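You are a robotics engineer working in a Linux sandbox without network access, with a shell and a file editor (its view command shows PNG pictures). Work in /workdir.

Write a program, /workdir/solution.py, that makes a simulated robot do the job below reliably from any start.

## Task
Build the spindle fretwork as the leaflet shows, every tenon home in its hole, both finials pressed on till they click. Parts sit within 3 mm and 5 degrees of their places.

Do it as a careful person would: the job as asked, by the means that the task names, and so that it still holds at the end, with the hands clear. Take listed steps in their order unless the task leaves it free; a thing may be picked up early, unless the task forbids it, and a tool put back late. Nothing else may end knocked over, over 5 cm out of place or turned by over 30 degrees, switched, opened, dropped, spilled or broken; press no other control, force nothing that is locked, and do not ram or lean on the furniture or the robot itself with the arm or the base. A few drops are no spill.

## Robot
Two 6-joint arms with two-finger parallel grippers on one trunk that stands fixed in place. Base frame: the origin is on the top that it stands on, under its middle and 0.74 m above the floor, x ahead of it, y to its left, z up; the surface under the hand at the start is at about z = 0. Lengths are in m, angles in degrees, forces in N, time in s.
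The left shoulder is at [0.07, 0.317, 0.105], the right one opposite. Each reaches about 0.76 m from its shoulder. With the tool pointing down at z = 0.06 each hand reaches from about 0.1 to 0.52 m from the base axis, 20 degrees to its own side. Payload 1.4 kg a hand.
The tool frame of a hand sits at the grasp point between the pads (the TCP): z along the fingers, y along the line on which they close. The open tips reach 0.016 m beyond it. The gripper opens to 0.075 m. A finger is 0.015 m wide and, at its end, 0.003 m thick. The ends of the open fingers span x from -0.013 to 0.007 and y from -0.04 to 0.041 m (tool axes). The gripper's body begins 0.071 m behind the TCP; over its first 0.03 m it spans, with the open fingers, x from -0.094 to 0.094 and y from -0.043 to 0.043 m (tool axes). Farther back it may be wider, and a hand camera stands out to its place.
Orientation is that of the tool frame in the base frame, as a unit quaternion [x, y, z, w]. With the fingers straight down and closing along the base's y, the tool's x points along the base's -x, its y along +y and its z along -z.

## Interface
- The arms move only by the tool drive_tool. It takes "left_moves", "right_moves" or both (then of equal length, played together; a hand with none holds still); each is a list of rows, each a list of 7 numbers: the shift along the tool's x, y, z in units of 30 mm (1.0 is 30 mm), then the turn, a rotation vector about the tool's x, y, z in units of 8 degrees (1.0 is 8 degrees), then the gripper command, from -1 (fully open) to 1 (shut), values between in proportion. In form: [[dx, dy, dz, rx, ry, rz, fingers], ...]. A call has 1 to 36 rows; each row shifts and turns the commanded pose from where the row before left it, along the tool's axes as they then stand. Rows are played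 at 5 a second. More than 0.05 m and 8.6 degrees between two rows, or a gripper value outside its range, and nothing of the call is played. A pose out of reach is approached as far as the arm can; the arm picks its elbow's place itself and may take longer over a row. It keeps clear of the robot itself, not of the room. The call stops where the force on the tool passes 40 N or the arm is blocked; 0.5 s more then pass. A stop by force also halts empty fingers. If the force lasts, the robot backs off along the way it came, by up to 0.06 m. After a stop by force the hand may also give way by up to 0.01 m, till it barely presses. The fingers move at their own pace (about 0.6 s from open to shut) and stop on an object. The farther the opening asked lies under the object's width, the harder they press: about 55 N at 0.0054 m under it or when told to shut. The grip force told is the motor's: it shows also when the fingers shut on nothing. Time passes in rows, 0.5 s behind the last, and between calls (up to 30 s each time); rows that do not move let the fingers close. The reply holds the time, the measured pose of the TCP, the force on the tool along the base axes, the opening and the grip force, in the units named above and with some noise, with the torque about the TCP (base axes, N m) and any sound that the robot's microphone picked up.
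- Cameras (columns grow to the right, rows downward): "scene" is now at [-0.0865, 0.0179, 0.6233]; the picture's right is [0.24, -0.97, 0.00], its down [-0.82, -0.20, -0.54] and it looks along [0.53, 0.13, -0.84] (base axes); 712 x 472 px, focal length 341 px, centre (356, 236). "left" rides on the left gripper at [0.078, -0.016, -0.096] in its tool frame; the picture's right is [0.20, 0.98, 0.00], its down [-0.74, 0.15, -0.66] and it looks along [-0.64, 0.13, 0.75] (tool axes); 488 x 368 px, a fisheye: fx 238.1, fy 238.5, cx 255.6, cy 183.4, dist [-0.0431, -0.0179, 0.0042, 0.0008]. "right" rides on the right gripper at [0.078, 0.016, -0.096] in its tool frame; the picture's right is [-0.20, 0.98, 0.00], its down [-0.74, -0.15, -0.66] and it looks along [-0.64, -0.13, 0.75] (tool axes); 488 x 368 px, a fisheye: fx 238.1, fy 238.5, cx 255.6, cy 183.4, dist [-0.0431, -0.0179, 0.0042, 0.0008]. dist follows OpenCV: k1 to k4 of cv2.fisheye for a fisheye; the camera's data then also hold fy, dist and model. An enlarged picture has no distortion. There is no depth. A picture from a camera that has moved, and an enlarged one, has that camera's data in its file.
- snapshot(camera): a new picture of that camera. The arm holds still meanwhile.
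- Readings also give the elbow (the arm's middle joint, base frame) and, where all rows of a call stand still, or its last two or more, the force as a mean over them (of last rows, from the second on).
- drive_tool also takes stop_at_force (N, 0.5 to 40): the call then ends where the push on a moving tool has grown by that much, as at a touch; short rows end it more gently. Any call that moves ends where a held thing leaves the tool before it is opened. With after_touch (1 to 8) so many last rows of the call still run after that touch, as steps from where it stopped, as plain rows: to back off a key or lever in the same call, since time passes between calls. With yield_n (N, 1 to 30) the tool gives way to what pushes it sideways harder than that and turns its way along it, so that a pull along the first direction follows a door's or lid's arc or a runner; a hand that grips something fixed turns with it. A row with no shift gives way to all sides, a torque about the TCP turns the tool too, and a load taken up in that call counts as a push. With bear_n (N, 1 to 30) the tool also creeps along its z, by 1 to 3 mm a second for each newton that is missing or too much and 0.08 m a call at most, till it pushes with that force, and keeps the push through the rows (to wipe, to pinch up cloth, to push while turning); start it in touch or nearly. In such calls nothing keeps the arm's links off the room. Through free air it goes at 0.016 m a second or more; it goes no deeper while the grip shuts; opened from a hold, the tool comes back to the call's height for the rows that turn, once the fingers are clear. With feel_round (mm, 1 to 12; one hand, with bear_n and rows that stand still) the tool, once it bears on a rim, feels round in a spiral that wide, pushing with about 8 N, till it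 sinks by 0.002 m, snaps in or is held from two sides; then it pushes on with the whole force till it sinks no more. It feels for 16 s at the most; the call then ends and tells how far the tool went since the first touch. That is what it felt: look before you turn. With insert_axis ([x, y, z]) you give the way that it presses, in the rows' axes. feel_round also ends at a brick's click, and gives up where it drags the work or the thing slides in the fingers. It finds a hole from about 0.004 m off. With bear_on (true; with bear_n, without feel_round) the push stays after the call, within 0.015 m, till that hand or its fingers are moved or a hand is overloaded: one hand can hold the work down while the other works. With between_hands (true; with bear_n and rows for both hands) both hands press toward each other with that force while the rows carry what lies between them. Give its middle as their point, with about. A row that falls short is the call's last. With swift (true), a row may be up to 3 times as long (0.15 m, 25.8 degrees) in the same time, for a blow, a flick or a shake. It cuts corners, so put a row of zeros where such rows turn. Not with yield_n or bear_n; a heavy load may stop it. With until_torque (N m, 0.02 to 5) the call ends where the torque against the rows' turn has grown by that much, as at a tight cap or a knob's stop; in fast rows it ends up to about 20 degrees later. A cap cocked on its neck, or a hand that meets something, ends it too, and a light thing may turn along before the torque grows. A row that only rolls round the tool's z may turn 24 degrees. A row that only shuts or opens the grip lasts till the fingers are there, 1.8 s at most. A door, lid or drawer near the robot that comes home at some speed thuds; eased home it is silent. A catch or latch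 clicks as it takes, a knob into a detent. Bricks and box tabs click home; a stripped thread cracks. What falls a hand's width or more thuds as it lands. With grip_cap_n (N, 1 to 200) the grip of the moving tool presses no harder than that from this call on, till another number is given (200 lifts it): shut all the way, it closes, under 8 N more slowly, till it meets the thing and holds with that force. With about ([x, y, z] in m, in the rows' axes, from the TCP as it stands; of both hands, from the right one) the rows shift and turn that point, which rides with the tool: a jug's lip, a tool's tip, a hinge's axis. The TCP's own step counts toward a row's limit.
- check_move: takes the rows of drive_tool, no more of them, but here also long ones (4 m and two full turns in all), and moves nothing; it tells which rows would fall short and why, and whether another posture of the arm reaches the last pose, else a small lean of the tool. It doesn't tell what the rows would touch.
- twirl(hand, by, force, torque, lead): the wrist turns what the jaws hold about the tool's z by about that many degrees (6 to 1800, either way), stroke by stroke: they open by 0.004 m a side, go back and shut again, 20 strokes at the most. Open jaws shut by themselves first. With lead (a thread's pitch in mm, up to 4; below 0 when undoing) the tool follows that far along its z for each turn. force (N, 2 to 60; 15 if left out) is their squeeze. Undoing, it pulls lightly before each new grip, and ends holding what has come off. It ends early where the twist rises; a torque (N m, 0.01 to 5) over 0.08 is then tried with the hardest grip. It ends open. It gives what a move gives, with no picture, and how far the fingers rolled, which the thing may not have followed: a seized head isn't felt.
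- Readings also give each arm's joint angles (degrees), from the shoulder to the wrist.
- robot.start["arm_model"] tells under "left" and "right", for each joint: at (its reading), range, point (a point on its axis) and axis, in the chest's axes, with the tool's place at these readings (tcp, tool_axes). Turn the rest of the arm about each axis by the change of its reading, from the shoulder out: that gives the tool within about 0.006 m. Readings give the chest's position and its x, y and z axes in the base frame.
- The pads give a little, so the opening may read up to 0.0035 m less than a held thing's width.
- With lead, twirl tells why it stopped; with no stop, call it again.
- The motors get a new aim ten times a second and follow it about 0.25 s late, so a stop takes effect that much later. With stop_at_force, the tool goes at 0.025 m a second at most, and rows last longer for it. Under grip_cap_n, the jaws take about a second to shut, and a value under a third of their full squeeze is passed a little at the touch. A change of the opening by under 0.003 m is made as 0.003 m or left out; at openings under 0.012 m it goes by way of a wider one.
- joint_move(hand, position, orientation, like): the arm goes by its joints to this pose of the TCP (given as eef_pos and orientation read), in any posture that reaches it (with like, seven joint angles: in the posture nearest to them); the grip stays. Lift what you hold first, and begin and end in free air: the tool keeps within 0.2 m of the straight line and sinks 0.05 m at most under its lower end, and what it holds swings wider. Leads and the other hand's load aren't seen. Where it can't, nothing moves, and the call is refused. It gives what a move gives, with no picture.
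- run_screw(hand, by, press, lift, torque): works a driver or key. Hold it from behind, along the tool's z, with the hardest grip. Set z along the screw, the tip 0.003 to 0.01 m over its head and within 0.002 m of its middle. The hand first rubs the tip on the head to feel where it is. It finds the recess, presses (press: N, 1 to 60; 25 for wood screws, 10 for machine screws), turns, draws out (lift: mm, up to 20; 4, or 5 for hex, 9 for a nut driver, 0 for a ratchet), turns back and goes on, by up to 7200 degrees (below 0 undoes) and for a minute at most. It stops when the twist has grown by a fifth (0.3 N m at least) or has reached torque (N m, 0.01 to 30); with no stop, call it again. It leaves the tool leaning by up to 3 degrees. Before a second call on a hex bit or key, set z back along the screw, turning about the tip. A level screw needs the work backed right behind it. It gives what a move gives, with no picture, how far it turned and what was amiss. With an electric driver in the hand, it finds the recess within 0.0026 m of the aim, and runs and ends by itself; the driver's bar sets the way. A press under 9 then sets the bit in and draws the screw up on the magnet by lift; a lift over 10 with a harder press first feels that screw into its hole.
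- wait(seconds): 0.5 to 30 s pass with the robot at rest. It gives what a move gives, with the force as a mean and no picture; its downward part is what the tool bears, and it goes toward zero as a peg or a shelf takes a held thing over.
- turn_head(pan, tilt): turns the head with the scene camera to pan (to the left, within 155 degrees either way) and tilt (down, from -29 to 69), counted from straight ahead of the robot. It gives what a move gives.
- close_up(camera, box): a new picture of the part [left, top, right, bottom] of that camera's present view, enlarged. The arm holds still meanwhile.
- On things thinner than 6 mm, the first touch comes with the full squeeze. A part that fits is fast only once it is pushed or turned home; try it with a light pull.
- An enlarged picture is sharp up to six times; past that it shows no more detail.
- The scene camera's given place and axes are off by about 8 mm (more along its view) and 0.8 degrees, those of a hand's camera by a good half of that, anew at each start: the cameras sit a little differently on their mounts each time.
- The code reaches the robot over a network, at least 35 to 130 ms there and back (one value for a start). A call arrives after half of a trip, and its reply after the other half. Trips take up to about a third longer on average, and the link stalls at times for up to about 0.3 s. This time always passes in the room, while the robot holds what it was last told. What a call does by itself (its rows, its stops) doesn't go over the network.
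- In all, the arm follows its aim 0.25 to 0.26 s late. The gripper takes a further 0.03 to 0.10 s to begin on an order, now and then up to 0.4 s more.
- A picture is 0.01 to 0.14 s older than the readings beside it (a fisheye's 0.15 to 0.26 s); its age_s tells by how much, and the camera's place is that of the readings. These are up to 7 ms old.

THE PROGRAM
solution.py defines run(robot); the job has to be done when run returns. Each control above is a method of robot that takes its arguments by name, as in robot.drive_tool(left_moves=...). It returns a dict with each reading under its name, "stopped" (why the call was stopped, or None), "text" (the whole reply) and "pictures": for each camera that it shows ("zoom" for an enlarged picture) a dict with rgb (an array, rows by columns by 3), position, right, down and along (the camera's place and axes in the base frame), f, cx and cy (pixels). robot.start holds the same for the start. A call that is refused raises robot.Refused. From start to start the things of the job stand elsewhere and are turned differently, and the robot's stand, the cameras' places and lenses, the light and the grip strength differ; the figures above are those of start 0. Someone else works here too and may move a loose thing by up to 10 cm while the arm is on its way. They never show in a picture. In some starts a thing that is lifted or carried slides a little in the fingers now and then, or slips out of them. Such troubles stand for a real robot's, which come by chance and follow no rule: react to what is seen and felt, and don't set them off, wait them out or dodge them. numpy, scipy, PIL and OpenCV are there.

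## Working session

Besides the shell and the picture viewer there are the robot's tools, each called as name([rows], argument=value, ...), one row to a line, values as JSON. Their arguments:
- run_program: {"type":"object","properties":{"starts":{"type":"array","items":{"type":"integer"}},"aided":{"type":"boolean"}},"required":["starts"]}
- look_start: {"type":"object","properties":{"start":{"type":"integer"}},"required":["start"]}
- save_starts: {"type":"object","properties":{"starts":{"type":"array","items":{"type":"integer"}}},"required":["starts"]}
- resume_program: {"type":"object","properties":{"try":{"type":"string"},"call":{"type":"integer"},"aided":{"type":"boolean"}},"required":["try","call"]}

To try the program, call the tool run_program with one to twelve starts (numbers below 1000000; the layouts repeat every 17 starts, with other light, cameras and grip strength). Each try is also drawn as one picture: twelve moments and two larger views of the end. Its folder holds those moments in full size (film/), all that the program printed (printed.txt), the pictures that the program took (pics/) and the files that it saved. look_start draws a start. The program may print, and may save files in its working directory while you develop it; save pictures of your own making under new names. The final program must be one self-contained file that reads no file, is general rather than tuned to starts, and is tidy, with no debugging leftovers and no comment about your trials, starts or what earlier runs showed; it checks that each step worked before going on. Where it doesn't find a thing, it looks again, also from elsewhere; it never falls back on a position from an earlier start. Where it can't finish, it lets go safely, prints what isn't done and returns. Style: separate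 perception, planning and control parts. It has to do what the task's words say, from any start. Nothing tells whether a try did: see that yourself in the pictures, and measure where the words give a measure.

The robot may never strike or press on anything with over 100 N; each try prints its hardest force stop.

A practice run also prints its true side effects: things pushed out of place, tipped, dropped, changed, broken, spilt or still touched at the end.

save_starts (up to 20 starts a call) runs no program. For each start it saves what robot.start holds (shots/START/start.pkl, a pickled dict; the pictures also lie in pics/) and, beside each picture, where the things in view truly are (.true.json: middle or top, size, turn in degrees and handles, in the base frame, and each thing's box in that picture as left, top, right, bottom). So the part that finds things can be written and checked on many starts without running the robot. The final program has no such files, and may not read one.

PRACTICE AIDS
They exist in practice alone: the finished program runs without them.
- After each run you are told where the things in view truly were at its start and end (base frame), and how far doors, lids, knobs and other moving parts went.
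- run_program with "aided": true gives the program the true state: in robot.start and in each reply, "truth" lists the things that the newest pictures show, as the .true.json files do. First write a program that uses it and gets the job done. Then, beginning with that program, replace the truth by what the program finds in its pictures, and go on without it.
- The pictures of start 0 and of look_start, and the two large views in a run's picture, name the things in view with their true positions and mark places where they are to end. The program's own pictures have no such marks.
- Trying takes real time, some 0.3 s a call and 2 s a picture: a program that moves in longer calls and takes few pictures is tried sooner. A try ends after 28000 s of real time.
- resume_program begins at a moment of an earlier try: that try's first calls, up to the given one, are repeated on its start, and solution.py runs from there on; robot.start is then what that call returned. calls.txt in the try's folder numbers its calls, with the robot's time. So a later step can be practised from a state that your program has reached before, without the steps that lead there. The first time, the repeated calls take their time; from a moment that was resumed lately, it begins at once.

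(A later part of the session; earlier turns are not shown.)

```bash
cd /workdir; wc src/*.py; ls exp; ls | head -50
```

```text
   335   1933  14517 src/a_geometry.py
   120    897   5939 src/b_arm.py
   206   1378  10828 src/c1_align.py
   261   1282  11400 src/c2_belief.py
   146    917   7919 src/c3_eyes.py
   143   1071   8030 src/c4_find.py
   343   2428  18018 src/d_plan.py
   160   1104   8731 src/e_control.py
   160    791   8123 src/f1_survey.py
   184   1057   9468 src/f2_handling.py
   170    826   7627 src/g_job.py
  2228  13684 110600 total
base.py
blob.py
blob.sh
cal0.pkl
cal0.py
common.py
dev.py
dry.py
e1.py
e10.py
e11.py
e12.py
e13.py
e14.py
e15.py
e16.py
e17.py
e18.py
e19.py
e2.py
e20.py
e21.py
e22.py
e3.py
e4.py
e5.py
f3.py
f3b.py
f4.py
f5.py
f6.py
f7.py
f8.py
fits5.pkl
j1.py
j2.py
j3.py
j4.py
k1.py
k10.py
k11.py
k12.py
k13.py
k14.py
k2.py
k3.py
k4.py
k5.py
k6.py
k7.py
k8.py
k9.py
lg.sh
lib.py
mk.sh
mont.py
r1.py
r2.py
raw.py
rect.py
t1.py
t2.py
t3.py
t4.py
t5.py
t6.py
t7.py
t8.py
t9.py
truthworld.py
vis.py
x0.pkl
__pycache__
exp
pics
runs
shots
solution.py
src
src_v1
src_v2
start0
```

```bash
cd /workdir; cat src/a_geometry.py src/b_arm.py
```

```text
"""Builds the spindle fretwork: posts, spindles, dowels, balls, top rail, finials.

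Parts of this file: geometry, arm model, perception, planning, control, the job.
Lengths are in metres and angles in radians unless a name says otherwise.
Poses are 4 x 4 matrices; small changes of pose are (shift, rotation vector).
"""
import copy
import functools
import itertools

import cv2
import numpy as np
from scipy.spatial import ConvexHull
from scipy.spatial.distance import cdist
from scipy.spatial.transform import Rotation

# ======================================================================================
# Geometry
# ======================================================================================

MM = 1e-3
DEG = np.pi / 180
UP = np.array([0.0, 0.0, 1.0])
OUTLINE, CREASE, RIM, GREY = range(4)


def unit(v):
    return v / (np.linalg.norm(v, axis=-1, keepdims=True) + 1e-12)


def heading(angle):
    return np.array([np.cos(angle), np.sin(angle), 0.0])


def rot_x(a):
    c, s = np.cos(a), np.sin(a)
    return np.array([[1, 0, 0], [0, c, -s], [0, s, c]])


def rot_y(a):
    c, s = np.cos(a), np.sin(a)
    return np.array([[c, 0, s], [0, 1, 0], [-s, 0, c]])


def rot_z(a):
    c, s = np.cos(a), np.sin(a)
    return np.array([[c, -s, 0], [s, c, 0], [0, 0, 1]])


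def rot_exp(w):
    return cv2.Rodrigues(np.array(w, float))[0]


def rot_log(R):
    w = 0.5 * np.array([R[2, 1] - R[1, 2], R[0, 2] - R[2, 0], R[1, 0] - R[0, 1]])
    sine, cosine = np.linalg.norm(w), (np.trace(R) - 1) / 2
    if cosine < -0.9:
        return Rotation.from_matrix(R).as_rotvec()
    return w if sine < 1e-9 else w * np.arctan2(sine, cosine) / sine


def angle_between(a, b):
    return np.arctan2(np.linalg.norm(np.cross(a, b)), np.dot(a, b))


def rot_onto(a, b):
    """The shortest turn that takes direction a to direction b."""
    axis = np.cross(a, b)
    if np.linalg.norm(axis) < 1e-9:
        axis = np.cross(a, [0.6, 0.8, 0.0]) + np.cross(a, [0.0, 0.0, 0.1])
    return rot_exp(unit(axis) * angle_between(a, b))


def pose(R=None, p=None):
    T = np.eye(4)
    if R is not None:
        T[:3, :3] = R
    if p is not None:
        T[:3, 3] = p
    return T


def inverse(T):
    return pose(T[:3, :3].T, -T[:3, :3].T @ T[:3, 3])


def carry(T, points):
    return np.asarray(points, float) @ T[:3, :3].T + T[:3, 3]


def pose_exp(change):
    return pose(rot_exp(change[3:]), change[:3])


def pose_log(T):
    return np.r_[T[:3, 3], rot_log(T[:3, :3])]


def shifted(T, shift):
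    return pose(T[:3, :3], T[:3, 3] + shift)


def blend(A, B, t):
    turn = rot_log(A[:3, :3].T @ B[:3, :3])
    return pose(A[:3, :3] @ rot_exp(t * turn), (1 - t) * A[:3, 3] + t * B[:3, 3])


def spread(shift, turn):
    """Covariance of a pose from its deviations in mm and degrees (one or three of each)."""
    return np.diag(np.r_[np.ones(3) * shift * MM, np.ones(3) * turn * DEG] ** 2)


def respread(cov, T):
    """Covariance of pose F @ T, given that of pose F."""
    R, p = T[:3, :3], T[:3, 3]
    A = np.zeros((6, 6))
    A[:3, :3] = A[3:, 3:] = R.T
    A[:3, 3:] = R.T @ np.cross(np.eye(3), p).T
    return A @ cov @ A.T


class Turned:
    """A solid of revolution about z. The profile (radius, height; mm) runs counter-clockwise."""

    CELL = 0.25 * MM
    BORDER = 25 * MM

    def __init__(self, profile):
        self.profile = np.array(profile, float) * MM
        self.steps = np.diff(self.profile, axis=0)
        self.normals = unit(self.steps[:, ::-1] * [1, -1])
        self.radius = self.profile[:, 0].max()
        self.low, self.high = self.profile[:, 1].min(), self.profile[:, 1].max()
        self.middle = np.array([0, 0, (self.low + self.high) / 2])
        self.reach = np.hypot(self.radius, (self.high - self.low) / 2)
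        self.field = self._distance_field()

    def _distance_field(self):
        r, h = np.meshgrid(np.arange(0, self.radius + self.BORDER, self.CELL),
                           np.arange(self.low - self.BORDER, self.high + self.BORDER, self.CELL))
        nearest, inside = np.full(r.shape, np.inf), np.zeros(r.shape, bool)
        for (r0, h0), (dr, dh) in zip(self.profile, self.steps):
            t = np.clip(((r - r0) * dr + (h - h0) * dh) / (dr * dr + dh * dh), 0, 1)
            nearest = np.minimum(nearest, np.hypot(r - r0 - t * dr, h - h0 - t * dh))
            if dh:
                inside ^= ((h0 > h) != (h0 + dh > h)) & (r < r0 + (h - h0) * dr / dh)
        return np.where(inside, -nearest, nearest)

    def distance(self, points):
        r = np.hypot(points[..., 0], points[..., 1]) / self.CELL
        h = (points[..., 2] - self.low + self.BORDER) / self.CELL
        col = np.clip(np.rint(r), 0, self.field.shape[1] - 1)
        row = np.clip(np.rint(h), 0, self.field.shape[0] - 1)
        return self.field[row.astype(int), col.astype(int)] + 0.8 * self.CELL * np.hypot(r - col, h - row)

    def hides(self, eye, points, margin):
        """Which points have their line of sight to the eye cut by this solid, grown by margin."""
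        ray, size = eye - points, self.radius + max(margin, 0)
        a = (ray[:, :2] ** 2).sum(1) + 1e-12
        mid = -(ray[:, :2] * points[:, :2]).sum(1) / a
        half = np.sqrt(np.maximum(mid ** 2 - ((points[:, :2] ** 2).sum(1) - size ** 2) / a, 0))
        ends = (np.array([self.low - margin, self.high + margin]) - points[:, 2:]) / (ray[:, 2:] + 1e-12)
        first = np.maximum(np.maximum(mid - half, ends.min(1)), 2 * max(margin, 0) / np.linalg.norm(ray, axis=1))
        last = np.minimum(np.minimum(mid + half, ends.max(1)), 1)
        hit = last > first
        t = first[hit, None] + (last - first)[hit, None] * np.linspace(0.02, 0.98, 20)
        hit[hit] = self.distance(points[hit, None] + t[..., None] * ray[hit, None]).min(1, initial=1) < margin
        return hit

    def contour(self, eye, step):
        """Edge points seen from the eye: (points, tangents, outward directions, kinds)."""
        away, bearing = max(np.hypot(eye[0], eye[1]), 1e-6), np.arctan2(eye[1], eye[0])
        count, ring = len(self.steps), np.allclose(self.profile[0], self.profile[-1])
        pieces = []

        def spin(rh, angles):
            return np.c_[rh[..., 0] * np.cos(angles), rh[..., 0] * np.sin(angles), rh[..., 1] + 0 * angles]

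        for i, (start, run, normal) in enumerate(zip(self.profile, self.steps, self.normals)):
            if normal[0] > 0.05:
                cosine = (normal @ start - normal[1] * eye[2]) / (normal[0] * away)
                n = max(1, round(np.linalg.norm(run) / step))
                for side in (-1, 1) if abs(cosine) < 0.97 else ():
                    angles = np.full(n, bearing + side * np.arccos(cosine))
                    along = start + run * ((np.arange(n) + 0.5) / n)[:, None]
                    pieces.append((spin(along, angles), spin(run, angles), spin(normal, angles), np.full(n, OUTLINE)))
            if i == 0 and not ring:
                continue
            before = self.normals[(i - 1) % count]
            bend = np.arctan2(before[0] * normal[1] - before[1] * normal[0], before @ normal)
            n = max(12, round(2 * np.pi * start[0] / step))
            angles = (np.arange(n) + 0.5) * 2 * np.pi / n
            sight = np.c_[away * np.cos(angles) - start[0], np.full(n, eye[2] - start[1])]
            facing = sight @ np.array([before, normal]).T > 0
            bore = min(before[0], normal[0]) < -0.95
            outline = (facing[:, 0] != facing[:, 1]) & (bend > 0)
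            crease = facing.all(1) & (bend > 0) & (bore or bend > 60 * DEG)
            keep = outline | crease
            angles = angles[keep] + bearing
            outward = np.array([-1.0, 0.0]) if bore else before + normal
            kinds = np.where(bore, RIM, np.where(outline[keep], OUTLINE, CREASE))
            pieces.append((spin(start, angles), spin(np.array([1.0, 0.0]), angles + np.pi / 2),
                           spin(outward, angles), kinds))
        pieces = [np.concatenate(column) for column in zip(*pieces)]
        seen = ~self.hides(eye, pieces[0], -0.3 * MM)
        return [column[seen] for column in pieces]

    def spheres(self):
        """Balls (x, y, z, radius) that stand in for the solid in clearance checks."""
        heights = np.linspace(self.low + 4 * MM, self.high - 4 * MM, max(2, int((self.high - self.low) / (8 * MM))))
        probes = np.c_[np.full(len(heights), self.radius), 0 * heights, heights]
        return np.c_[probes * UP, self.radius - np.maximum(self.distance(probes), 0)]


class Convex:
    """The convex hull of some corners."""

    def __init__(self, corners):
        self.corners = np.array(corners, float)
        self.faces = np.unique(ConvexHull(self.corners).equations.round(7), axis=0)
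        self.middle = (self.corners.min(0) + self.corners.max(0)) / 2
        self.reach = np.linalg.norm(self.corners - self.middle, axis=1).max()

    def distance(self, points):
        return (points @ self.faces[:, :3].T + self.faces[:, 3]).max(-1)

    def hides(self, eye, points, margin):
        ray = eye - points
        height = points @ self.faces[:, :3].T + self.faces[:, 3] - margin
        slope = ray @ self.faces[:, :3].T + 1e-12
        t = -height / slope
        first = np.maximum(np.where(slope < 0, t, 0).max(1), 4 * max(margin, 0) / np.linalg.norm(ray, axis=1))
        return np.minimum(np.where(slope > 0, t, 1).min(1), 1) > first


class Bar(Convex):
    """A block, long in x, with its origin under its middle and a row of holes in its top."""

    def __init__(self, size, holes=(), bore=0.0):
        self.size = np.array(size, float) * MM
        self.half = self.size / 2
        self.holes = np.array([[x * MM, 0, self.size[2]] for x in holes]).reshape(-1, 3)
        self.bore = bore * MM
        super().__init__(np.array(list(itertools.product((-1, 1), (-1, 1), (0, 2)))) * self.half)

    def distance(self, points):
        beyond = np.abs(points - self.middle) - self.half
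        return np.linalg.norm(np.maximum(beyond, 0), axis=-1) + np.minimum(beyond.max(-1), 0)

    def contour(self, eye, step):
        axes, sight, pieces = np.eye(3), eye - self.middle, []
        for a, sb, sc in itertools.product(range(3), (-1, 1), (-1, 1)):
            b, c = (a + 1) % 3, (a + 2) % 3
            facing = int(sb * sight[b] > self.half[b]) + int(sc * sight[c] > self.half[c])
            if facing:
                n = max(4, round(self.size[a] / step / (2 if a == 0 else 1)))
                outward = sb * axes[b] + sc * axes[c]
                along = ((np.arange(n) + 0.5) / n * 2 - 1)[:, None] * axes[a]
                pieces.append((self.middle + (along + outward) * self.half, np.tile(axes[a], (n, 1)),
                               np.tile(outward, (n, 1)), np.full(n, OUTLINE if facing == 1 else CREASE)))
        n = max(12, round(2 * np.pi * self.bore / step))
        spokes = np.array([heading(a) for a in np.arange(n) * 2 * np.pi / n])
        for hole in self.holes if sight[2] > self.half[2] else ():
            pieces.append((hole + self.bore * spokes, np.cross(UP, spokes), -spokes, np.full(n, RIM)))
        return [np.concatenate(column) for column in zip(*pieces)]

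    def spheres(self):
        r = self.half[2]
        grid = itertools.product(np.linspace(r - self.half[0], self.half[0] - r, 25), (r - self.half[1], 0, self.half[1] - r))
        return np.array([[x, y, r, r] for x, y in grid])


class Jaws:
    """The outline of both open fingers in the tool's frame, as the hand's camera sees it; corners are those of one (mm)."""

    def __init__(self, corners):
        self.corners = [np.array(corners) * (1, sign, 1) * MM for sign in (-1, 1)]
        self.middle, self.reach = np.zeros(3), 50 * MM

    def contour(self, eye, step):
        pieces = []
        for corners in self.corners:
            for start, end in zip(corners, corners[1:]):
                n = max(2, round(np.linalg.norm(end - start) / step / (1 if end[2] + start[2] > 0 else 2)))
                points = start + (end - start) * ((np.arange(n) + 0.5) / n)[:, None]
                pieces.append((points, np.tile(unit(end - start), (n, 1)), points - corners.mean(0), np.full(n, GREY)))
        return [np.concatenate(column) for column in zip(*pieces)]


class Cloud:
    """A set of balls (x, y, z, radius)."""

    def __init__(self, balls):
        self.balls = np.asarray(balls, float)
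        self.middle = self.balls[:, :3].mean(0)
        self.reach = (np.linalg.norm(self.balls[:, :3] - self.middle, axis=1) + self.balls[:, 3]).max()

    def distance(self, points):
        return (cdist(points, self.balls[:, :3]) - self.balls[:, 3]).min(1)

    def hides(self, eye, points, margin):
        rays, centres = unit(points - eye), self.balls[:, :3] - eye
        along = rays @ centres.T
        near = (centres ** 2).sum(1) - along ** 2 < (self.balls[:, 3] + margin) ** 2
        return (near & (along > 0) & (along < np.linalg.norm(points - eye, axis=1)[:, None])).any(1)


# The kit. Rods have their origin at the lower shoulder, balls in the middle, finials at the mouth.
TENON = [(0, -19), (3.3, -19), (5, -16), (5, 0)]
TIP = [(5, 138), (2.6, 143), (0, 143)]


def dowel_shape(collar):
    return Turned(TENON + [(8.8, 0), (8.8, 8.2), (6.5, 13.7), (6.5, collar - 6), (9.5, collar - 2), (9.5, collar),
                           (5, collar)] + TIP)


SHAPES = {
    "post": Turned(TENON + [(14, 0), (14, 26), (9, 33.4), (12.4, 50), (12.4, 80), (9, 97), (14, 104.2), (14, 130),
                            (4.7, 130), (4.7, 155), (2.4, 160), (0, 160)]),
    "spindle": Turned(TENON + [(8.6, 0), (8.8, 12.3), (6, 18.3), (11.5, 40), (6, 87.7), (9, 96.6), (7, 103.8), (7, 129),
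                               (5, 129)] + TIP),
    "low dowel": dowel_shape(30),
    "high dowel": dowel_shape(72),
    "ball": Turned([(5.3, -11.5), (6.8, -13)] + [(15 * np.cos(a), 15 * np.sin(a)) for a in np.linspace(-60, 60, 11) * DEG]
                   + [(6.8, 13), (5.3, 11.5), (5.3, -11.5)]),
    "finial": Turned([(0, 14), (5.2, 14), (5.2, 1), (6.2, 0), (12, 0), (12, 12.3), (8, 16), (12, 24.4), (9, 33.7), (1.2, 41),
                      (0, 41)]),
    "bottom rail": Bar((350, 70, 24), range(-150, 151, 50), 5.3),
    "top rail": Bar((350, 40, 18), range(-150, 151, 50), 5.5),
    "rack": Bar((260, 60, 26), (-99, -33, 33, 99), 5.3),
    "fingers": Jaws([(-44.8, 39.2, -28), (-6.9, 37.2, 14.3), (4.4, 37.8, 16.7), (6.4, 39.8, 15), (5.8, 44.9, -11.4),
                     (6.1, 57.3, -42)]),
}
RODS = ("post", "spindle", "low dowel", "high dowel")


# ======================================================================================
# The arm's build
# ======================================================================================

SIDES = {"left": 1.0, "right": -1.0}
LOWEST = np.array([-148, -88, 2, -88, -88, -118]) * DEG
HIGHEST = np.array([148, 118, 175, 88, 88, 118]) * DEG
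SHOULDER, UPPER_ARM, FOREARM, WRIST, TCP = np.array(
    [(20, 0, 0), (0, 0, 264), (-60, 0, 245), (0, 0, 74), (44, 0, 166.3)]) * MM
JOINTS = [(np.zeros(3), 2), (SHOULDER, 1), (UPPER_ARM, 1), (FOREARM, 1), (WRIST, 0), (np.zeros(3), 2)]
JOINT_STIFFNESS = np.array([300, 300, 300, 5.5, 5.5, 5.5])  # N m per radian
PARKED = {side: np.array([128 * sign, 5, 72, 85, 0, 0]) * DEG for side, sign in SIDES.items()}
TUCKED = np.array([0, -36, 92, 76, 0, 0]) * DEG
AT_WORK = np.array([0, 25, 73, 82, 0, 0]) * DEG
WIDEST_GAP = 75 * MM


def arm_foot(side):
    return np.array([0.06, 0.3 * SIDES[side], 0.105])


def link_poses(side, joints):
    """The frames behind each of the six joints and the tool's frame, for one or many postures."""
    cosines, sines = np.cos(joints), np.sin(joints)
    frames = [pose(p=arm_foot(side))]
    for k, (offset, axis) in enumerate(JOINTS):
        a, b = (axis + 1) % 3, (axis + 2) % 3
        step = np.zeros(cosines.shape[:-1] + (4, 4))
        step[..., axis, axis] = step[..., 3, 3] = 1
        step[..., a, a] = step[..., b, b] = cosines[..., k]
        step[..., a, b], step[..., b, a], step[..., :3, 3] = -sines[..., k], sines[..., k], offset
        frames.append(frames[-1] @ step)
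    return frames[1:] + [frames[-1] @ pose(p=TCP)]


def tool_pose(side, joints):
    return link_poses(side, joints)[-1]


def joints_for(side, T):
    """The posture that brings the tool to pose T, or None if that is too far away."""
    wrist = T[:3, 3] - T[:3, :3] @ TCP - arm_foot(side)
    yaw = np.arctan2(wrist[1], wrist[0])
    R = rot_z(-yaw) @ T[:3, :3]
    swing, pitch = -np.arcsin(np.clip(R[1, 2], -1, 1)), np.arctan2(R[0, 2], R[2, 2])
    pitch += 2 * np.pi if pitch < -np.pi / 2 else 0
    rest = rot_x(-swing) @ rot_y(-pitch) @ R
    out = np.hypot(wrist[0], wrist[1]) - SHOULDER[0] - WRIST[2] * np.sin(pitch)
    high = wrist[2] - WRIST[2] * np.cos(pitch)
    upper, fore = UPPER_ARM[2], np.linalg.norm(FOREARM)
    cosine = (out ** 2 + high ** 2 - upper ** 2 - fore ** 2) / (2 * upper * fore)
    if abs(cosine) > 1:
        return None
    bend = np.arccos(cosine)
    lean = np.arctan2(out, high) - np.arctan2(fore * np.sin(bend), upper + fore * cosine)
    elbow = bend + np.arctan2(-FOREARM[0], FOREARM[2])
    return np.array([yaw, lean, elbow, pitch - lean - elbow, swing, np.arctan2(rest[1, 0], rest[0, 0])])


def joint_room(side, joints):
    """How far (radians) postures stay from the joints' stops, a straight elbow and the arm's own axis."""
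    wrist = link_poses(side, joints)[4][..., :2, 3] - arm_foot(side)[:2]
    outward = wrist[..., 0] * np.cos(joints[..., 0]) + wrist[..., 1] * np.sin(joints[..., 0])
    stops = np.minimum(joints - LOWEST, HIGHEST - joints).min(-1)
    return np.minimum(stops, np.minimum((joints[..., 2] - 28 * DEG) / 2, (outward - 0.06) / 0.2))


def joint_levers(side, joints):
    """The torque on each joint for each component of a force at the TCP and a torque about it."""
    frames = link_poses(side, joints)
    axes = np.array([frame[:3, axis] for frame, (_, axis) in zip(frames, JOINTS)])
    return np.c_[np.cross(axes, frames[-1][:3, 3] - np.array(frames[:6])[:, :3, 3]), axes]


def string_of_balls(start, end, count):
    return np.linspace(start, end, count) * MM


LINK_BALLS = {
    0: string_of_balls((0, 0, -70, 48), (20, 0, 0, 55), 3),
    1: string_of_balls((0, 0, 40, 45), (0, 0, 264, 48), 7),
    2: string_of_balls((-45, 0, 20, 45), (-60, 0, 245, 40), 8),
    3: np.r_[string_of_balls((-35, 0, 35, 36), (-35, 0, 74, 36), 2), string_of_balls((-70, 0, 74, 34), (0, 0, 74, 36), 2)],
}
POLE = Cloud(string_of_balls((0, 0, 0, 50), (0, 0, 600, 45), 16))

# A finger in rows from tip to root: z, least x, greatest x, thickness (mm, tool frame).
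FINGER = np.array([(16, -5, 4, 3), (0, -18, 5, 4.5), (-16, -34, 6, 7.5), (-62, -94, 8, 22)], float)


def finger_hulls(gap):
    """Both fingers as convex pieces in the tool's frame."""
    return [Convex([(x * MM, sign * (gap / 2 + y * MM), z * MM)
                    for z, least, most, thick in rows for x in (least, most) for y in (0, thick)])
            for sign in (-1, 1) for rows in (FINGER[:3], FINGER[2:])]


@functools.lru_cache(maxsize=None)
def hand_balls(side, gap_mm):
    """Balls that stand in for the hand, in the tool's frame; the camera and its stalk come last."""
    balls = []
    for z in (14.5, 9, 3, -4, -12, -21, -31, -42, -54):
        least, most, thick = (np.interp(-z, -FINGER[:, 0], FINGER[:, k]) for k in (1, 2, 3))
        across = np.linspace(least + thick / 2, most - thick / 2, 2 + int((most - least) / max(thick, 8)))
        balls += [(x, sign * (gap_mm + thick) / 2, z, thick / 2) for x in across for sign in (-1, 1)]
    half = max(32, gap_mm / 2 + 14)
    balls += [(x, y, -79, 16) for x in np.linspace(-80, -7, 4) for y in np.linspace(-half, half, 5)]
    balls += [(-44, 0, z, 33) for z in (-105, -130)]
    balls += list(np.linspace((-5, 0, -123, 8), (88, -16 * SIDES[side], -106, 8), 9)) + [(88, -16 * SIDES[side], -106, 18)]
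    return np.array(balls) * MM


def arm_balls(side, joints, gap, load=()):
    """Centres (postures by balls by 3) and radii for the whole arm; load holds further balls in the tool's frame."""
    frames = link_poses(side, np.atleast_2d(joints))
    groups = {**LINK_BALLS, 6: np.r_[hand_balls(side, round(gap / MM)), np.reshape(load, (-1, 4))]}
    centres = [balls[:, :3] @ frames[k][:, :3, :3].transpose(0, 2, 1) + frames[k][:, None, :3, 3] for k, balls in groups.items()]
    return np.concatenate(centres, 1), np.concatenate([balls[:, 3] for balls in groups.values()])
```

```bash
cd /workdir; cat src/c1_align.py src/c2_belief.py
```

```text
# ======================================================================================
# Perception: laying a shape over a picture
# ======================================================================================

def woodness(rgb):
    """How much redder than grey each colour is: near 0 on the table, 0.3 to 0.6 on wood."""
    return (2 * rgb[..., 0] - rgb[..., 1] - rgb[..., 2]) / (rgb.sum(-1) + 12)


def is_wood(redness):
    return np.clip((redness - 0.08) / 0.12, 0, 1)


class View:
    """A distortion-free picture. Points handed to it are in its camera's frame."""

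    def __init__(self, picture, balance):
        self.focal, self.centre = picture["f"], np.array([picture["cx"], picture["cy"]])
        self.size = np.array(picture["rgb"].shape[1::-1])
        self.rgb = cv2.GaussianBlur(picture["rgb"].astype(np.float32), (0, 0), 0.9) * np.float32(balance)
        red, green, blue = cv2.split(self.rgb)
        self.colour = cv2.merge([(red + green + blue) / 3, 1.2 * (red - blue), 1.2 * (red - green)])
        self.traits = cv2.merge([np.log(self.colour[..., 0] + 10), woodness(self.rgb)])

    def project(self, points):
        return points[..., :2] / np.maximum(points[..., 2:], 5 * MM) * self.focal + self.centre

    def holds(self, pixels, border=3):
        return ((pixels > border) & (pixels < self.size - 1 - border)).all(-1)

    @staticmethod
    def read(image, pixels):
        return cv2.remap(image, pixels.astype(np.float32), None, cv2.INTER_LINEAR, borderMode=cv2.BORDER_REPLICATE)

    def edge_likeness(self, pixels, normals, kinds, across):
        """From 0 to 1: how well the colours on both sides of each pixel suit an edge of that kind."""
        inner, outer, deep = (self.read(self.traits, pixels + k * across * normals) for k in (-1, 1, -2.5))
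        darker, redder = inner[..., 0] - outer[..., 0], inner[..., 1] - outer[..., 1]
        contrast = np.tanh(np.hypot(darker / 0.25, redder / 0.15))
        parting = np.clip(redder / 0.15, 0, 1)
        likeness = np.where(kinds == OUTLINE, contrast * (0.6 + 0.4 * parting), 0.6 * contrast * (1 - 0.7 * parting))
        likeness = np.where(kinds == RIM, np.tanh(np.maximum(darker, 0) / 0.35), likeness)
        # Colour washes out at the very edge of a dark part and is lost in deep shadow.
        wood, black = is_wood(inner[..., 1]), np.clip((np.log(40) - inner[..., 0]) / 0.5, 0, 1)
        may_be_wood = np.maximum(wood, 0.75 * np.maximum(is_wood(deep[..., 1]), black))
        return np.where(kinds == GREY, contrast * (1 - wood) * np.where(darker < 0, 1, 0.6), likeness * may_be_wood)


def camera_pose(picture):
    u, _, v = np.linalg.svd(np.c_[picture["right"], picture["down"], picture["along"]])
    return pose(u @ v, picture["position"])


class Trace:
    """The edges that a shape at pose T should show in a view; screens are (shape, pose) that may hide it."""

    def __init__(self, view, shape, T, screens=(), pitch=5.0):
        self.view, self.T = view, T
        eye = inverse(T)[:3, 3]
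        self.scale = view.focal / max(np.linalg.norm(eye - shape.middle), 0.06)
        points, tangents, outward, kinds = shape.contour(eye, max(pitch / self.scale, shape.reach / 120))
        seen = carry(T, points)
        keep = (seen[:, 2] > 0.02) & view.holds(view.project(seen))
        self.share = keep.mean() if len(keep) else 0.0
        for screen, place in screens:
            back = inverse(place)
            keep[keep] = ~screen.hides(back[:3, 3], carry(back, seen[keep]), 1.2 * MM)
        self.open_share = keep.mean() if len(keep) else 0.0
        self.points, self.kinds, seen = points[keep], kinds[keep], seen[keep]
        self.pixels = view.project(seen)
        along = unit(view.project(seen + 1e-4 * tangents[keep] @ T[:3, :3].T) - self.pixels)
        out = view.project(seen + 1e-4 * outward[keep] @ T[:3, :3].T) - self.pixels
        self.normals = along[:, ::-1] * [1, -1]
        self.normals *= np.where((self.normals * out).sum(1) < 0, -1, 1)[:, None]
        pull = np.c_[self.normals, -(self.normals * seen[:, :2]).sum(1) / seen[:, 2]] * view.focal / seen[:, 2:] @ T[:3, :3]
        self.slopes = np.c_[pull, np.cross(self.points, pull)]

    def __len__(self):
        return len(self.points)

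    def likeness(self, poses, across, most=140):
        """Mean edge likeness of these edge points for each of many poses."""
        pick = slice(None, None, 1 + len(self) // most)
        scores = []
        for part in np.array_split(poses, 1 + len(poses) // 4000):
            pixels = self.view.project(self.points[pick] @ part[:, :3, :3].transpose(0, 2, 1) + part[:, None, :3, 3])
            score = self.view.edge_likeness(pixels, self.normals[pick], self.kinds[pick], across)
            scores.append(np.where(self.view.holds(pixels, 0), score, 0.2).mean(1))
        return np.concatenate(scores)

    def find_edges(self, leeway):
        """For each edge point, the offset (pixels, outward) of the best edge near it and a weight."""
        view, rows = self.view, np.arange(len(self))
        t = np.arange(-int(2.5 * leeway) - 3, int(2.5 * leeway) + 4)
        normals = self.normals[:, None]
        line, side = self.pixels[:, None] + normals * t[:, None], normals[..., ::-1] * [1.5, -1.5]
        colours = sum(view.read(view.colour, line + k * side) for k in (-1, 0, 1))
        steep = np.linalg.norm(colours[:, 2:] - colours[:, :-2], axis=2)
        peaks = (steep[:, 1:-1] >= steep[:, 2:]) & (steep[:, 1:-1] > steep[:, :-2])
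        sharp = np.tanh(steep[:, 1:-1] / (colours[:, 2:-2, 0] + 40) / 0.1)
        merit = peaks * sharp * view.edge_likeness(line[:, 2:-2], normals, self.kinds[:, None], 2.5 + view.focal / 2500)
        best = (merit * np.exp(-0.5 * (t[2:-2] / leeway) ** 2)).argmax(1)
        a, b, c = (steep[rows, best + k] for k in range(3))
        return t[best + 2] + np.clip(0.5 * (a - c) / np.minimum(a - 2 * b + c, -1e-6), -1, 1), np.tanh(merit[rows, best] / 0.3)


class Fit:
    """A shape's pose T in a view, with what the edges alone say about its change from the anchor pose."""

    def __init__(self, T, anchor=None, information=None, pull=None, quality=0.0, edges=0, surprise=0.0, open_share=0.0):
        self.T, self.anchor, self.information, self.pull = T, anchor, information, pull
        self.quality, self.edges, self.surprise, self.open_share = quality, edges, surprise, open_share

    @property
    def merit(self):
        return self.quality - 0.004 * self.surprise

    @property
    def in_sight(self):
        return self.edges >= 25

    @property
    def good(self):
        return self.in_sight and self.quality > 0.55 and self.surprise < 25

    @property
    def fair(self):
        return self.in_sight and self.quality > 0.42 and self.surprise < 12


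def many_poses(T, changes):
    poses = np.tile(np.eye(4), (len(changes), 1, 1))
    poses[:, :3, :3], poses[:, :3, 3] = Rotation.from_rotvec(changes[:, 3:]).as_matrix(), changes[:, :3]
    return T @ poses


def search(trace, cov):
    """Likely poses around the traced one, by a random search that narrows; also the leeway left (pixels)."""
    values, vectors = np.linalg.eigh(cov)
    root = vectors * np.sqrt(np.maximum(values, 0))
    effect, mix = np.linalg.eigh(root.T @ trace.slopes.T @ trace.slopes @ root / len(trace))
    effect, modes = np.sqrt(np.maximum(effect, 1e-9)), root @ mix
    level = effect.max()
    if level < 2.5:
        return [trace.T], max(2.0, 1.5 * level)
    rng = np.random.default_rng(0)
    kept, draws = np.zeros((1, 6)), int(np.clip(12 * np.prod(np.maximum(effect / 6, 1)), 400, 4000))
    while level > 1.5:
        noise = rng.normal(size=(draws, 6)) * np.minimum(1.3 * level / effect, 1.3) * (effect > 0.7)
        trial = np.r_[kept, kept[np.arange(draws) % len(kept)] + noise]
        across = float(np.clip(level / 2, 2, max(2, 3.5 * MM * trace.scale)))
        score = trace.likeness(many_poses(trace.T, trial @ modes.T), across) - 0.003 * (trial ** 2).sum(1)
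        kept, level = [], level * 0.55
        for candidate in trial[np.argsort(-score)[:150]]:
            if len(kept) < 8 and all(np.linalg.norm((candidate - other) * effect) > 0.7 * level + 2 for other in kept):
                kept.append(candidate)
        kept, draws = np.array(kept), 500
    return list(many_poses(trace.T, kept[:3] @ modes.T)), 4.0


def refine(view, shape, expected, cov, T, screens, leeway):
    """Pulls the pose T onto the nearest edges, held by the expected pose and its covariance."""
    stiffness = np.zeros((7, 7))
    stiffness[:6, :6], stiffness[6, 6] = np.linalg.inv(cov + spread(0.01, 0.001)), 1 / 0.3 ** 2
    for leeway in (leeway, leeway, 0.7 * leeway + 0.5, 2.2, 1.8, 1.5):
        trace = Trace(view, shape, T, screens)
        if len(trace) < 12:
            return Fit(T)
        offsets, merit = trace.find_edges(leeway)
        slopes = np.c_[trace.slopes, np.isin(trace.kinds, (OUTLINE, GREY))]
        gone, step = np.r_[pose_log(inverse(expected) @ T), 0], np.zeros(7)
        noise = np.hypot(0.3, 0.06 * MM * trace.scale) * np.sqrt(max(1, len(trace) / 80))
        for _ in range(5):
            weights = merit / (1 + ((offsets - slopes @ step) / (0.45 * leeway)) ** 2) ** 1.5 / noise ** 2
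            information = (slopes.T * weights) @ slopes
            step = np.linalg.solve(information + stiffness, (slopes.T * weights) @ offsets - stiffness @ gone)
        T = T @ pose_exp(step[:6])
    pull = (slopes.T * weights) @ offsets
    bias = information[:6, 6] / (information[6, 6] + stiffness[6, 6])
    telling = np.where((trace.kinds == CREASE) | (trace.kinds == RIM) & isinstance(shape, Turned), 0.2, 1.0)
    close = np.abs(offsets - slopes @ step) < 0.9 + 0.1 * MM * trace.scale
    total = (gone + step)[:6]
    return Fit(T, trace.T, information[:6, :6] - np.outer(bias, information[6, :6]), pull[:6] - bias * pull[6],
               np.average(close * merit, weights=telling), len(trace), total @ stiffness[:6, :6] @ total, trace.open_share)


def align(view, shape, expected, cov, screens=()):
    """The best fit of a shape that is expected at some pose, give or take the covariance."""
    target = carry(expected, shape.middle)

    def in_the_way(screen, T):
        middle = carry(T, screen.middle)
        along = np.clip(middle @ target / (target @ target), 0, 1)
        return np.linalg.norm(middle - along * target) < screen.reach + shape.reach + 0.02

    screens = [screen for screen in screens if in_the_way(*screen)]
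    trace = Trace(view, shape, expected, screens)
    if len(trace) < 12:
        return Fit(expected)
    roam = cov.copy()
    if isinstance(shape, Turned):
        roam[5], roam[:, 5] = 0, 0
    starts, leeway = search(trace, roam)
    return max((refine(view, shape, expected, cov, T, screens, leeway) for T in starts), key=lambda fit: fit.merit)


# ======================================================================================
# Perception: what the program believes
# ======================================================================================

class Unknown:
    """Six numbers that are being estimated: a pose or a set of joint angles."""

    def __init__(self, value, first_row):
        self.value, self.rows = value, np.arange(first_row, first_row + 6)

    def nudged(self, change):
        return self.value + change if self.value.ndim == 1 else self.value @ pose_exp(change)


class Table:
    """The frame that everything else is counted from."""

    unknowns = ()

    @staticmethod
    def pose():
        return np.eye(4)


TABLE = Table()


def relative(frame, other):
    """The pose of other as seen from frame."""
    return inverse(frame.pose()) @ other.pose()


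class Belief:
    """One Kalman filter over the errors of arms and cameras and the places of all things."""

    def __init__(self):
        self.unknowns, self.cov = [], np.zeros((0, 0))

    def add(self, value, cov):
        self.unknowns.append(Unknown(value, len(self.cov)))
        self.cov = np.pad(self.cov, (0, 6))
        self.loosen(self.unknowns[-1], cov)
        return self.unknowns[-1]

    def loosen(self, unknown, cov):
        self.cov[np.ix_(unknown.rows, unknown.rows)] += cov

    def fade(self, unknown, share, cov):
        """Keeps only that share of what is known; the rest returns to the covariance given."""
        self.cov[unknown.rows] *= share
        self.cov[:, unknown.rows] *= share
        self.loosen(unknown, (1 - share ** 2) * cov)

    def linearise(self, frame, other):
        """The relative pose of two frames and how it changes with each unknown."""
        T, slopes = relative(frame, other), np.zeros((6, len(self.cov)))
        back = inverse(T)
        for unknown in set(frame.unknowns) ^ set(other.unknowns):
            value = unknown.value
            for row, change in zip(unknown.rows, np.eye(6) * 1e-6):
                unknown.value = unknown.nudged(change)
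                slopes[:, row] = pose_log(back @ relative(frame, other)) / 1e-6
                unknown.value = value
        return T, slopes

    def predict(self, frame, other):
        T, slopes = self.linearise(frame, other)
        return T, slopes @ self.cov @ slopes.T

    def fuse(self, frame, other, anchor, information, pull):
        """Takes in a measurement of the relative pose, given as information and pull about the anchor pose."""
        before, total = [unknown.value for unknown in self.unknowns], np.zeros(len(self.cov))
        for _ in range(3):
            T, slopes = self.linearise(frame, other)
            gain = self.cov @ slopes.T @ np.linalg.inv(np.eye(6) + information @ slopes @ self.cov @ slopes.T)
            total = gain @ (pull - information @ (pose_log(inverse(anchor) @ T) - slopes @ total))
            for unknown, value in zip(self.unknowns, before):
                unknown.value = value
                unknown.value = unknown.nudged(total[unknown.rows])
        self.cov -= gain @ information @ slopes @ self.cov
        self.cov = (self.cov + self.cov.T) / 2

    def hand_over(self, thing, parent):
        """From now on the thing rides on another parent; it stays where it is."""
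        thing.place.value, slopes = self.linearise(parent, thing)
        thing.parent = parent
        self.cov[thing.place.rows] = slopes @ self.cov
        self.cov[:, thing.place.rows] = self.cov @ slopes.T

    def set_down(self, thing, parent, place, cov):
        """Forgets where the thing was and takes it to be at that place on its parent."""
        thing.parent, thing.place.value = parent, place
        self.fade(thing.place, 0.0, cov)


class Thing:
    """A part or a rack, at some place on its parent: the table, another thing or a hand."""

    def __init__(self, kind, parent, place):
        self.kind, self.shape, self.parent, self.place = kind, SHAPES[kind], parent, place
        self.home, self.clicked, self.moved_aside, self.presses, self.balks = False, False, False, 0, 0

    @property
    def unknowns(self):
        return self.parent.unknowns + (self.place,)

    def pose(self):
        return self.parent.pose() @ self.place.value

    def middle(self):
        return carry(self.pose(), self.shape.middle)

    def outline(self, low=-1.0):
        """Points in the table's frame that span the thing; of a rod, only from that height on."""
        shape = self.shape
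        if isinstance(shape, Bar):
            points = itertools.product(np.linspace(-1, 1, 12) * shape.half[0], (-shape.half[1], shape.half[1]), (0, shape.size[2]))
        else:
            heights = np.linspace(max(low, shape.low), shape.high, 8)
            points = [shape.radius * heading(a * np.pi / 3) + height * UP for a in range(6) for height in heights]
        return carry(self.pose(), list(points))

    def ends(self):
        """The points of the thing's frame that lead the way into its seat."""
        return self.shape.holes[[0, -1]] * [1, 1, 0] if isinstance(self.shape, Bar) else self.shape.low * UP[None]

    def rides_on(self, frame):
        return self.parent is frame or isinstance(self.parent, Thing) and self.parent.rides_on(frame)


class Arm:
    """Where a tool truly is: its readings, plus joint offsets, a shifted foot and a drift that comes with moving."""

    DRIFT = spread(1.4, 0.28)

    def __init__(self, belief, side, readings):
        self.belief, self.side, self.gap, self.learnt = belief, side, readings[side + "_finger_gap"], False
        self.offsets = belief.add(np.zeros(6), np.diag(np.array([1.0, 1.0, 1.2, 3.2, 1.8, 3.0]) * DEG) ** 2)
        self.foot = belief.add(pose(p=arm_foot(side)), spread((16, 7, 7), (0.35, 0.6, 0.1)))
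        self.drift = belief.add(np.eye(4), self.DRIFT)
        self.unknowns = (self.offsets, self.foot, self.drift)
        # These errors largely cancel at the finger tips in a working posture.
        self.joints = AT_WORK
        belief.fuse(TABLE, self, self.pose(), np.diag([1, 1, 1, 0, 0, 0]) / (6 * MM) ** 2, np.zeros(6))
        self.joints = joints_for(side, self.read_tool(readings))

    def read_tool(self, readings):
        turn = Rotation.from_quat(readings[self.side + "_orientation"]).as_matrix()
        return pose(turn, readings[self.side + "_eef_pos"])

    def reading(self):
        return tool_pose(self.side, self.joints)

    def moved_to(self, reading):
        joints = joints_for(self.side, reading)
        if joints is not None:
            share = np.exp(-np.linalg.norm(joints - self.joints) / (45 * DEG))
            self.drift.value = blend(np.eye(4), self.drift.value, share)
            self.belief.fade(self.drift, share, self.DRIFT)
            self.joints = joints

    def footing(self):
        return self.foot.value @ pose(p=-arm_foot(self.side))

    def pose(self):
        return self.footing() @ tool_pose(self.side, self.joints + self.offsets.value) @ self.drift.value

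    def joints_at(self, T):
        """The joint readings at which the tool truly has pose T, or None."""
        joints = joints_for(self.side, inverse(self.footing()) @ T @ inverse(self.drift.value))
        return None if joints is None else joints - self.offsets.value

    def balls_at(self, joints, gap, load=()):
        centres, radii = arm_balls(self.side, joints + self.offsets.value, gap, load)
        return carry(self.footing(), centres), radii

    def body(self, joints=None):
        centres, radii = self.balls_at(self.joints if joints is None else joints, self.gap)
        return Cloud(np.c_[centres[0], radii])


class Camera:
    """A camera on a hand, or the scene camera on the table's frame, a little off its told place."""

    def __init__(self, belief, name, picture, parent):
        self.name, self.parent, self.lens = name, parent, picture
        self.size = np.array(picture["rgb"].shape[1::-1])
        self.balance = None
        self.told = camera_pose(picture) if parent is TABLE else inverse(parent.reading()) @ camera_pose(picture)
        self.mount = belief.add(self.told, spread((6, 6, 13), 0.6) if parent is TABLE else spread((3.2, 3.2, 7), 0.35))
        self.unknowns = parent.unknowns + (self.mount,)
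        self.fingers = None if parent is TABLE else Thing("fingers", parent, belief.add(np.eye(4), spread((0.4, 0.3, 0.7), 0.15)))

    def pose(self):
        return self.parent.pose() @ self.mount.value

    def pixels(self, points):
        """Where points of the camera's frame lie in its plain picture."""
        lens, aside = self.lens, np.linalg.norm(points[..., :2], axis=-1, keepdims=True) + 1e-9
        angle = np.arctan2(aside, points[..., 2:])
        if lens.get("model") == "fisheye":
            angle = np.minimum(angle, 80 * DEG)
            out = angle * (1 + sum(k * angle ** (2 * n + 2) for n, k in enumerate(lens["dist"])))
        else:
            out = np.tan(np.minimum(angle, 85 * DEG))
        return points[..., :2] / aside * out * lens["f"] + [lens["cx"], lens["cy"]]

    def covers(self, points):
        pixels = self.pixels(points)
        ahead = points[..., 2] > np.cos(52 * DEG) * np.linalg.norm(points, axis=-1)
        return ((pixels > 2) & (pixels < self.size - 2)).all(-1) & ahead


class World:
    """The arms, the cameras, the things found so far, the spots that they have covered and the plans that failed."""

    def __init__(self, start):
        self.belief, self.things, self.ground, self.failures = Belief(), [], [], []
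        self.arms = {side: Arm(self.belief, side, start) for side in SIDES}
        self.cameras = {name: Camera(self.belief, name, start["pictures"][name], self.arms.get(name, TABLE))
                        for name in ("scene", *SIDES)}

    def add(self, kind, parent, place, cov):
        self.things.append(Thing(kind, parent, self.belief.add(place, cov)))
        return self.things[-1]

    def forget(self, thing):
        self.things = [other for other in self.things if other is not thing and not other.rides_on(thing)]

    def carry_over(self, riders, old, new):
        """Puts what rode on a bar on that bar as it was found anew, which may be end for end."""
        turn = pose(rot_z(np.pi if relative(old, new)[0, 0] < 0 else 0))
        for rider in riders:
            if rider.parent is old:
                rider.parent, rider.place.value = new, turn @ rider.place.value
        self.things += riders

    def all_of(self, *kinds):
        return [thing for thing in self.things if thing.kind in kinds]

    def all_on(self, parent):
        return [thing for thing in self.things if thing.parent is parent]

    def riders(self, frame):
        return [thing for thing in self.things if thing.rides_on(frame)]

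    def screens(self, camera, but=None):
        """All that may block the view of that camera: (shape, pose in the camera's frame)."""
        back = inverse(camera.pose())
        return [(thing.shape, back @ thing.pose()) for thing in self.things if thing is not but] + self.arm_screens(camera)

    def arm_screens(self, camera):
        back, found = inverse(camera.pose()), []
        for arm in self.arms.values():
            if arm is camera.parent:
                found += [(hull, back @ arm.pose()) for hull in finger_hulls(arm.gap)]
            else:
                found.append((arm.body(), back))
        return found
```

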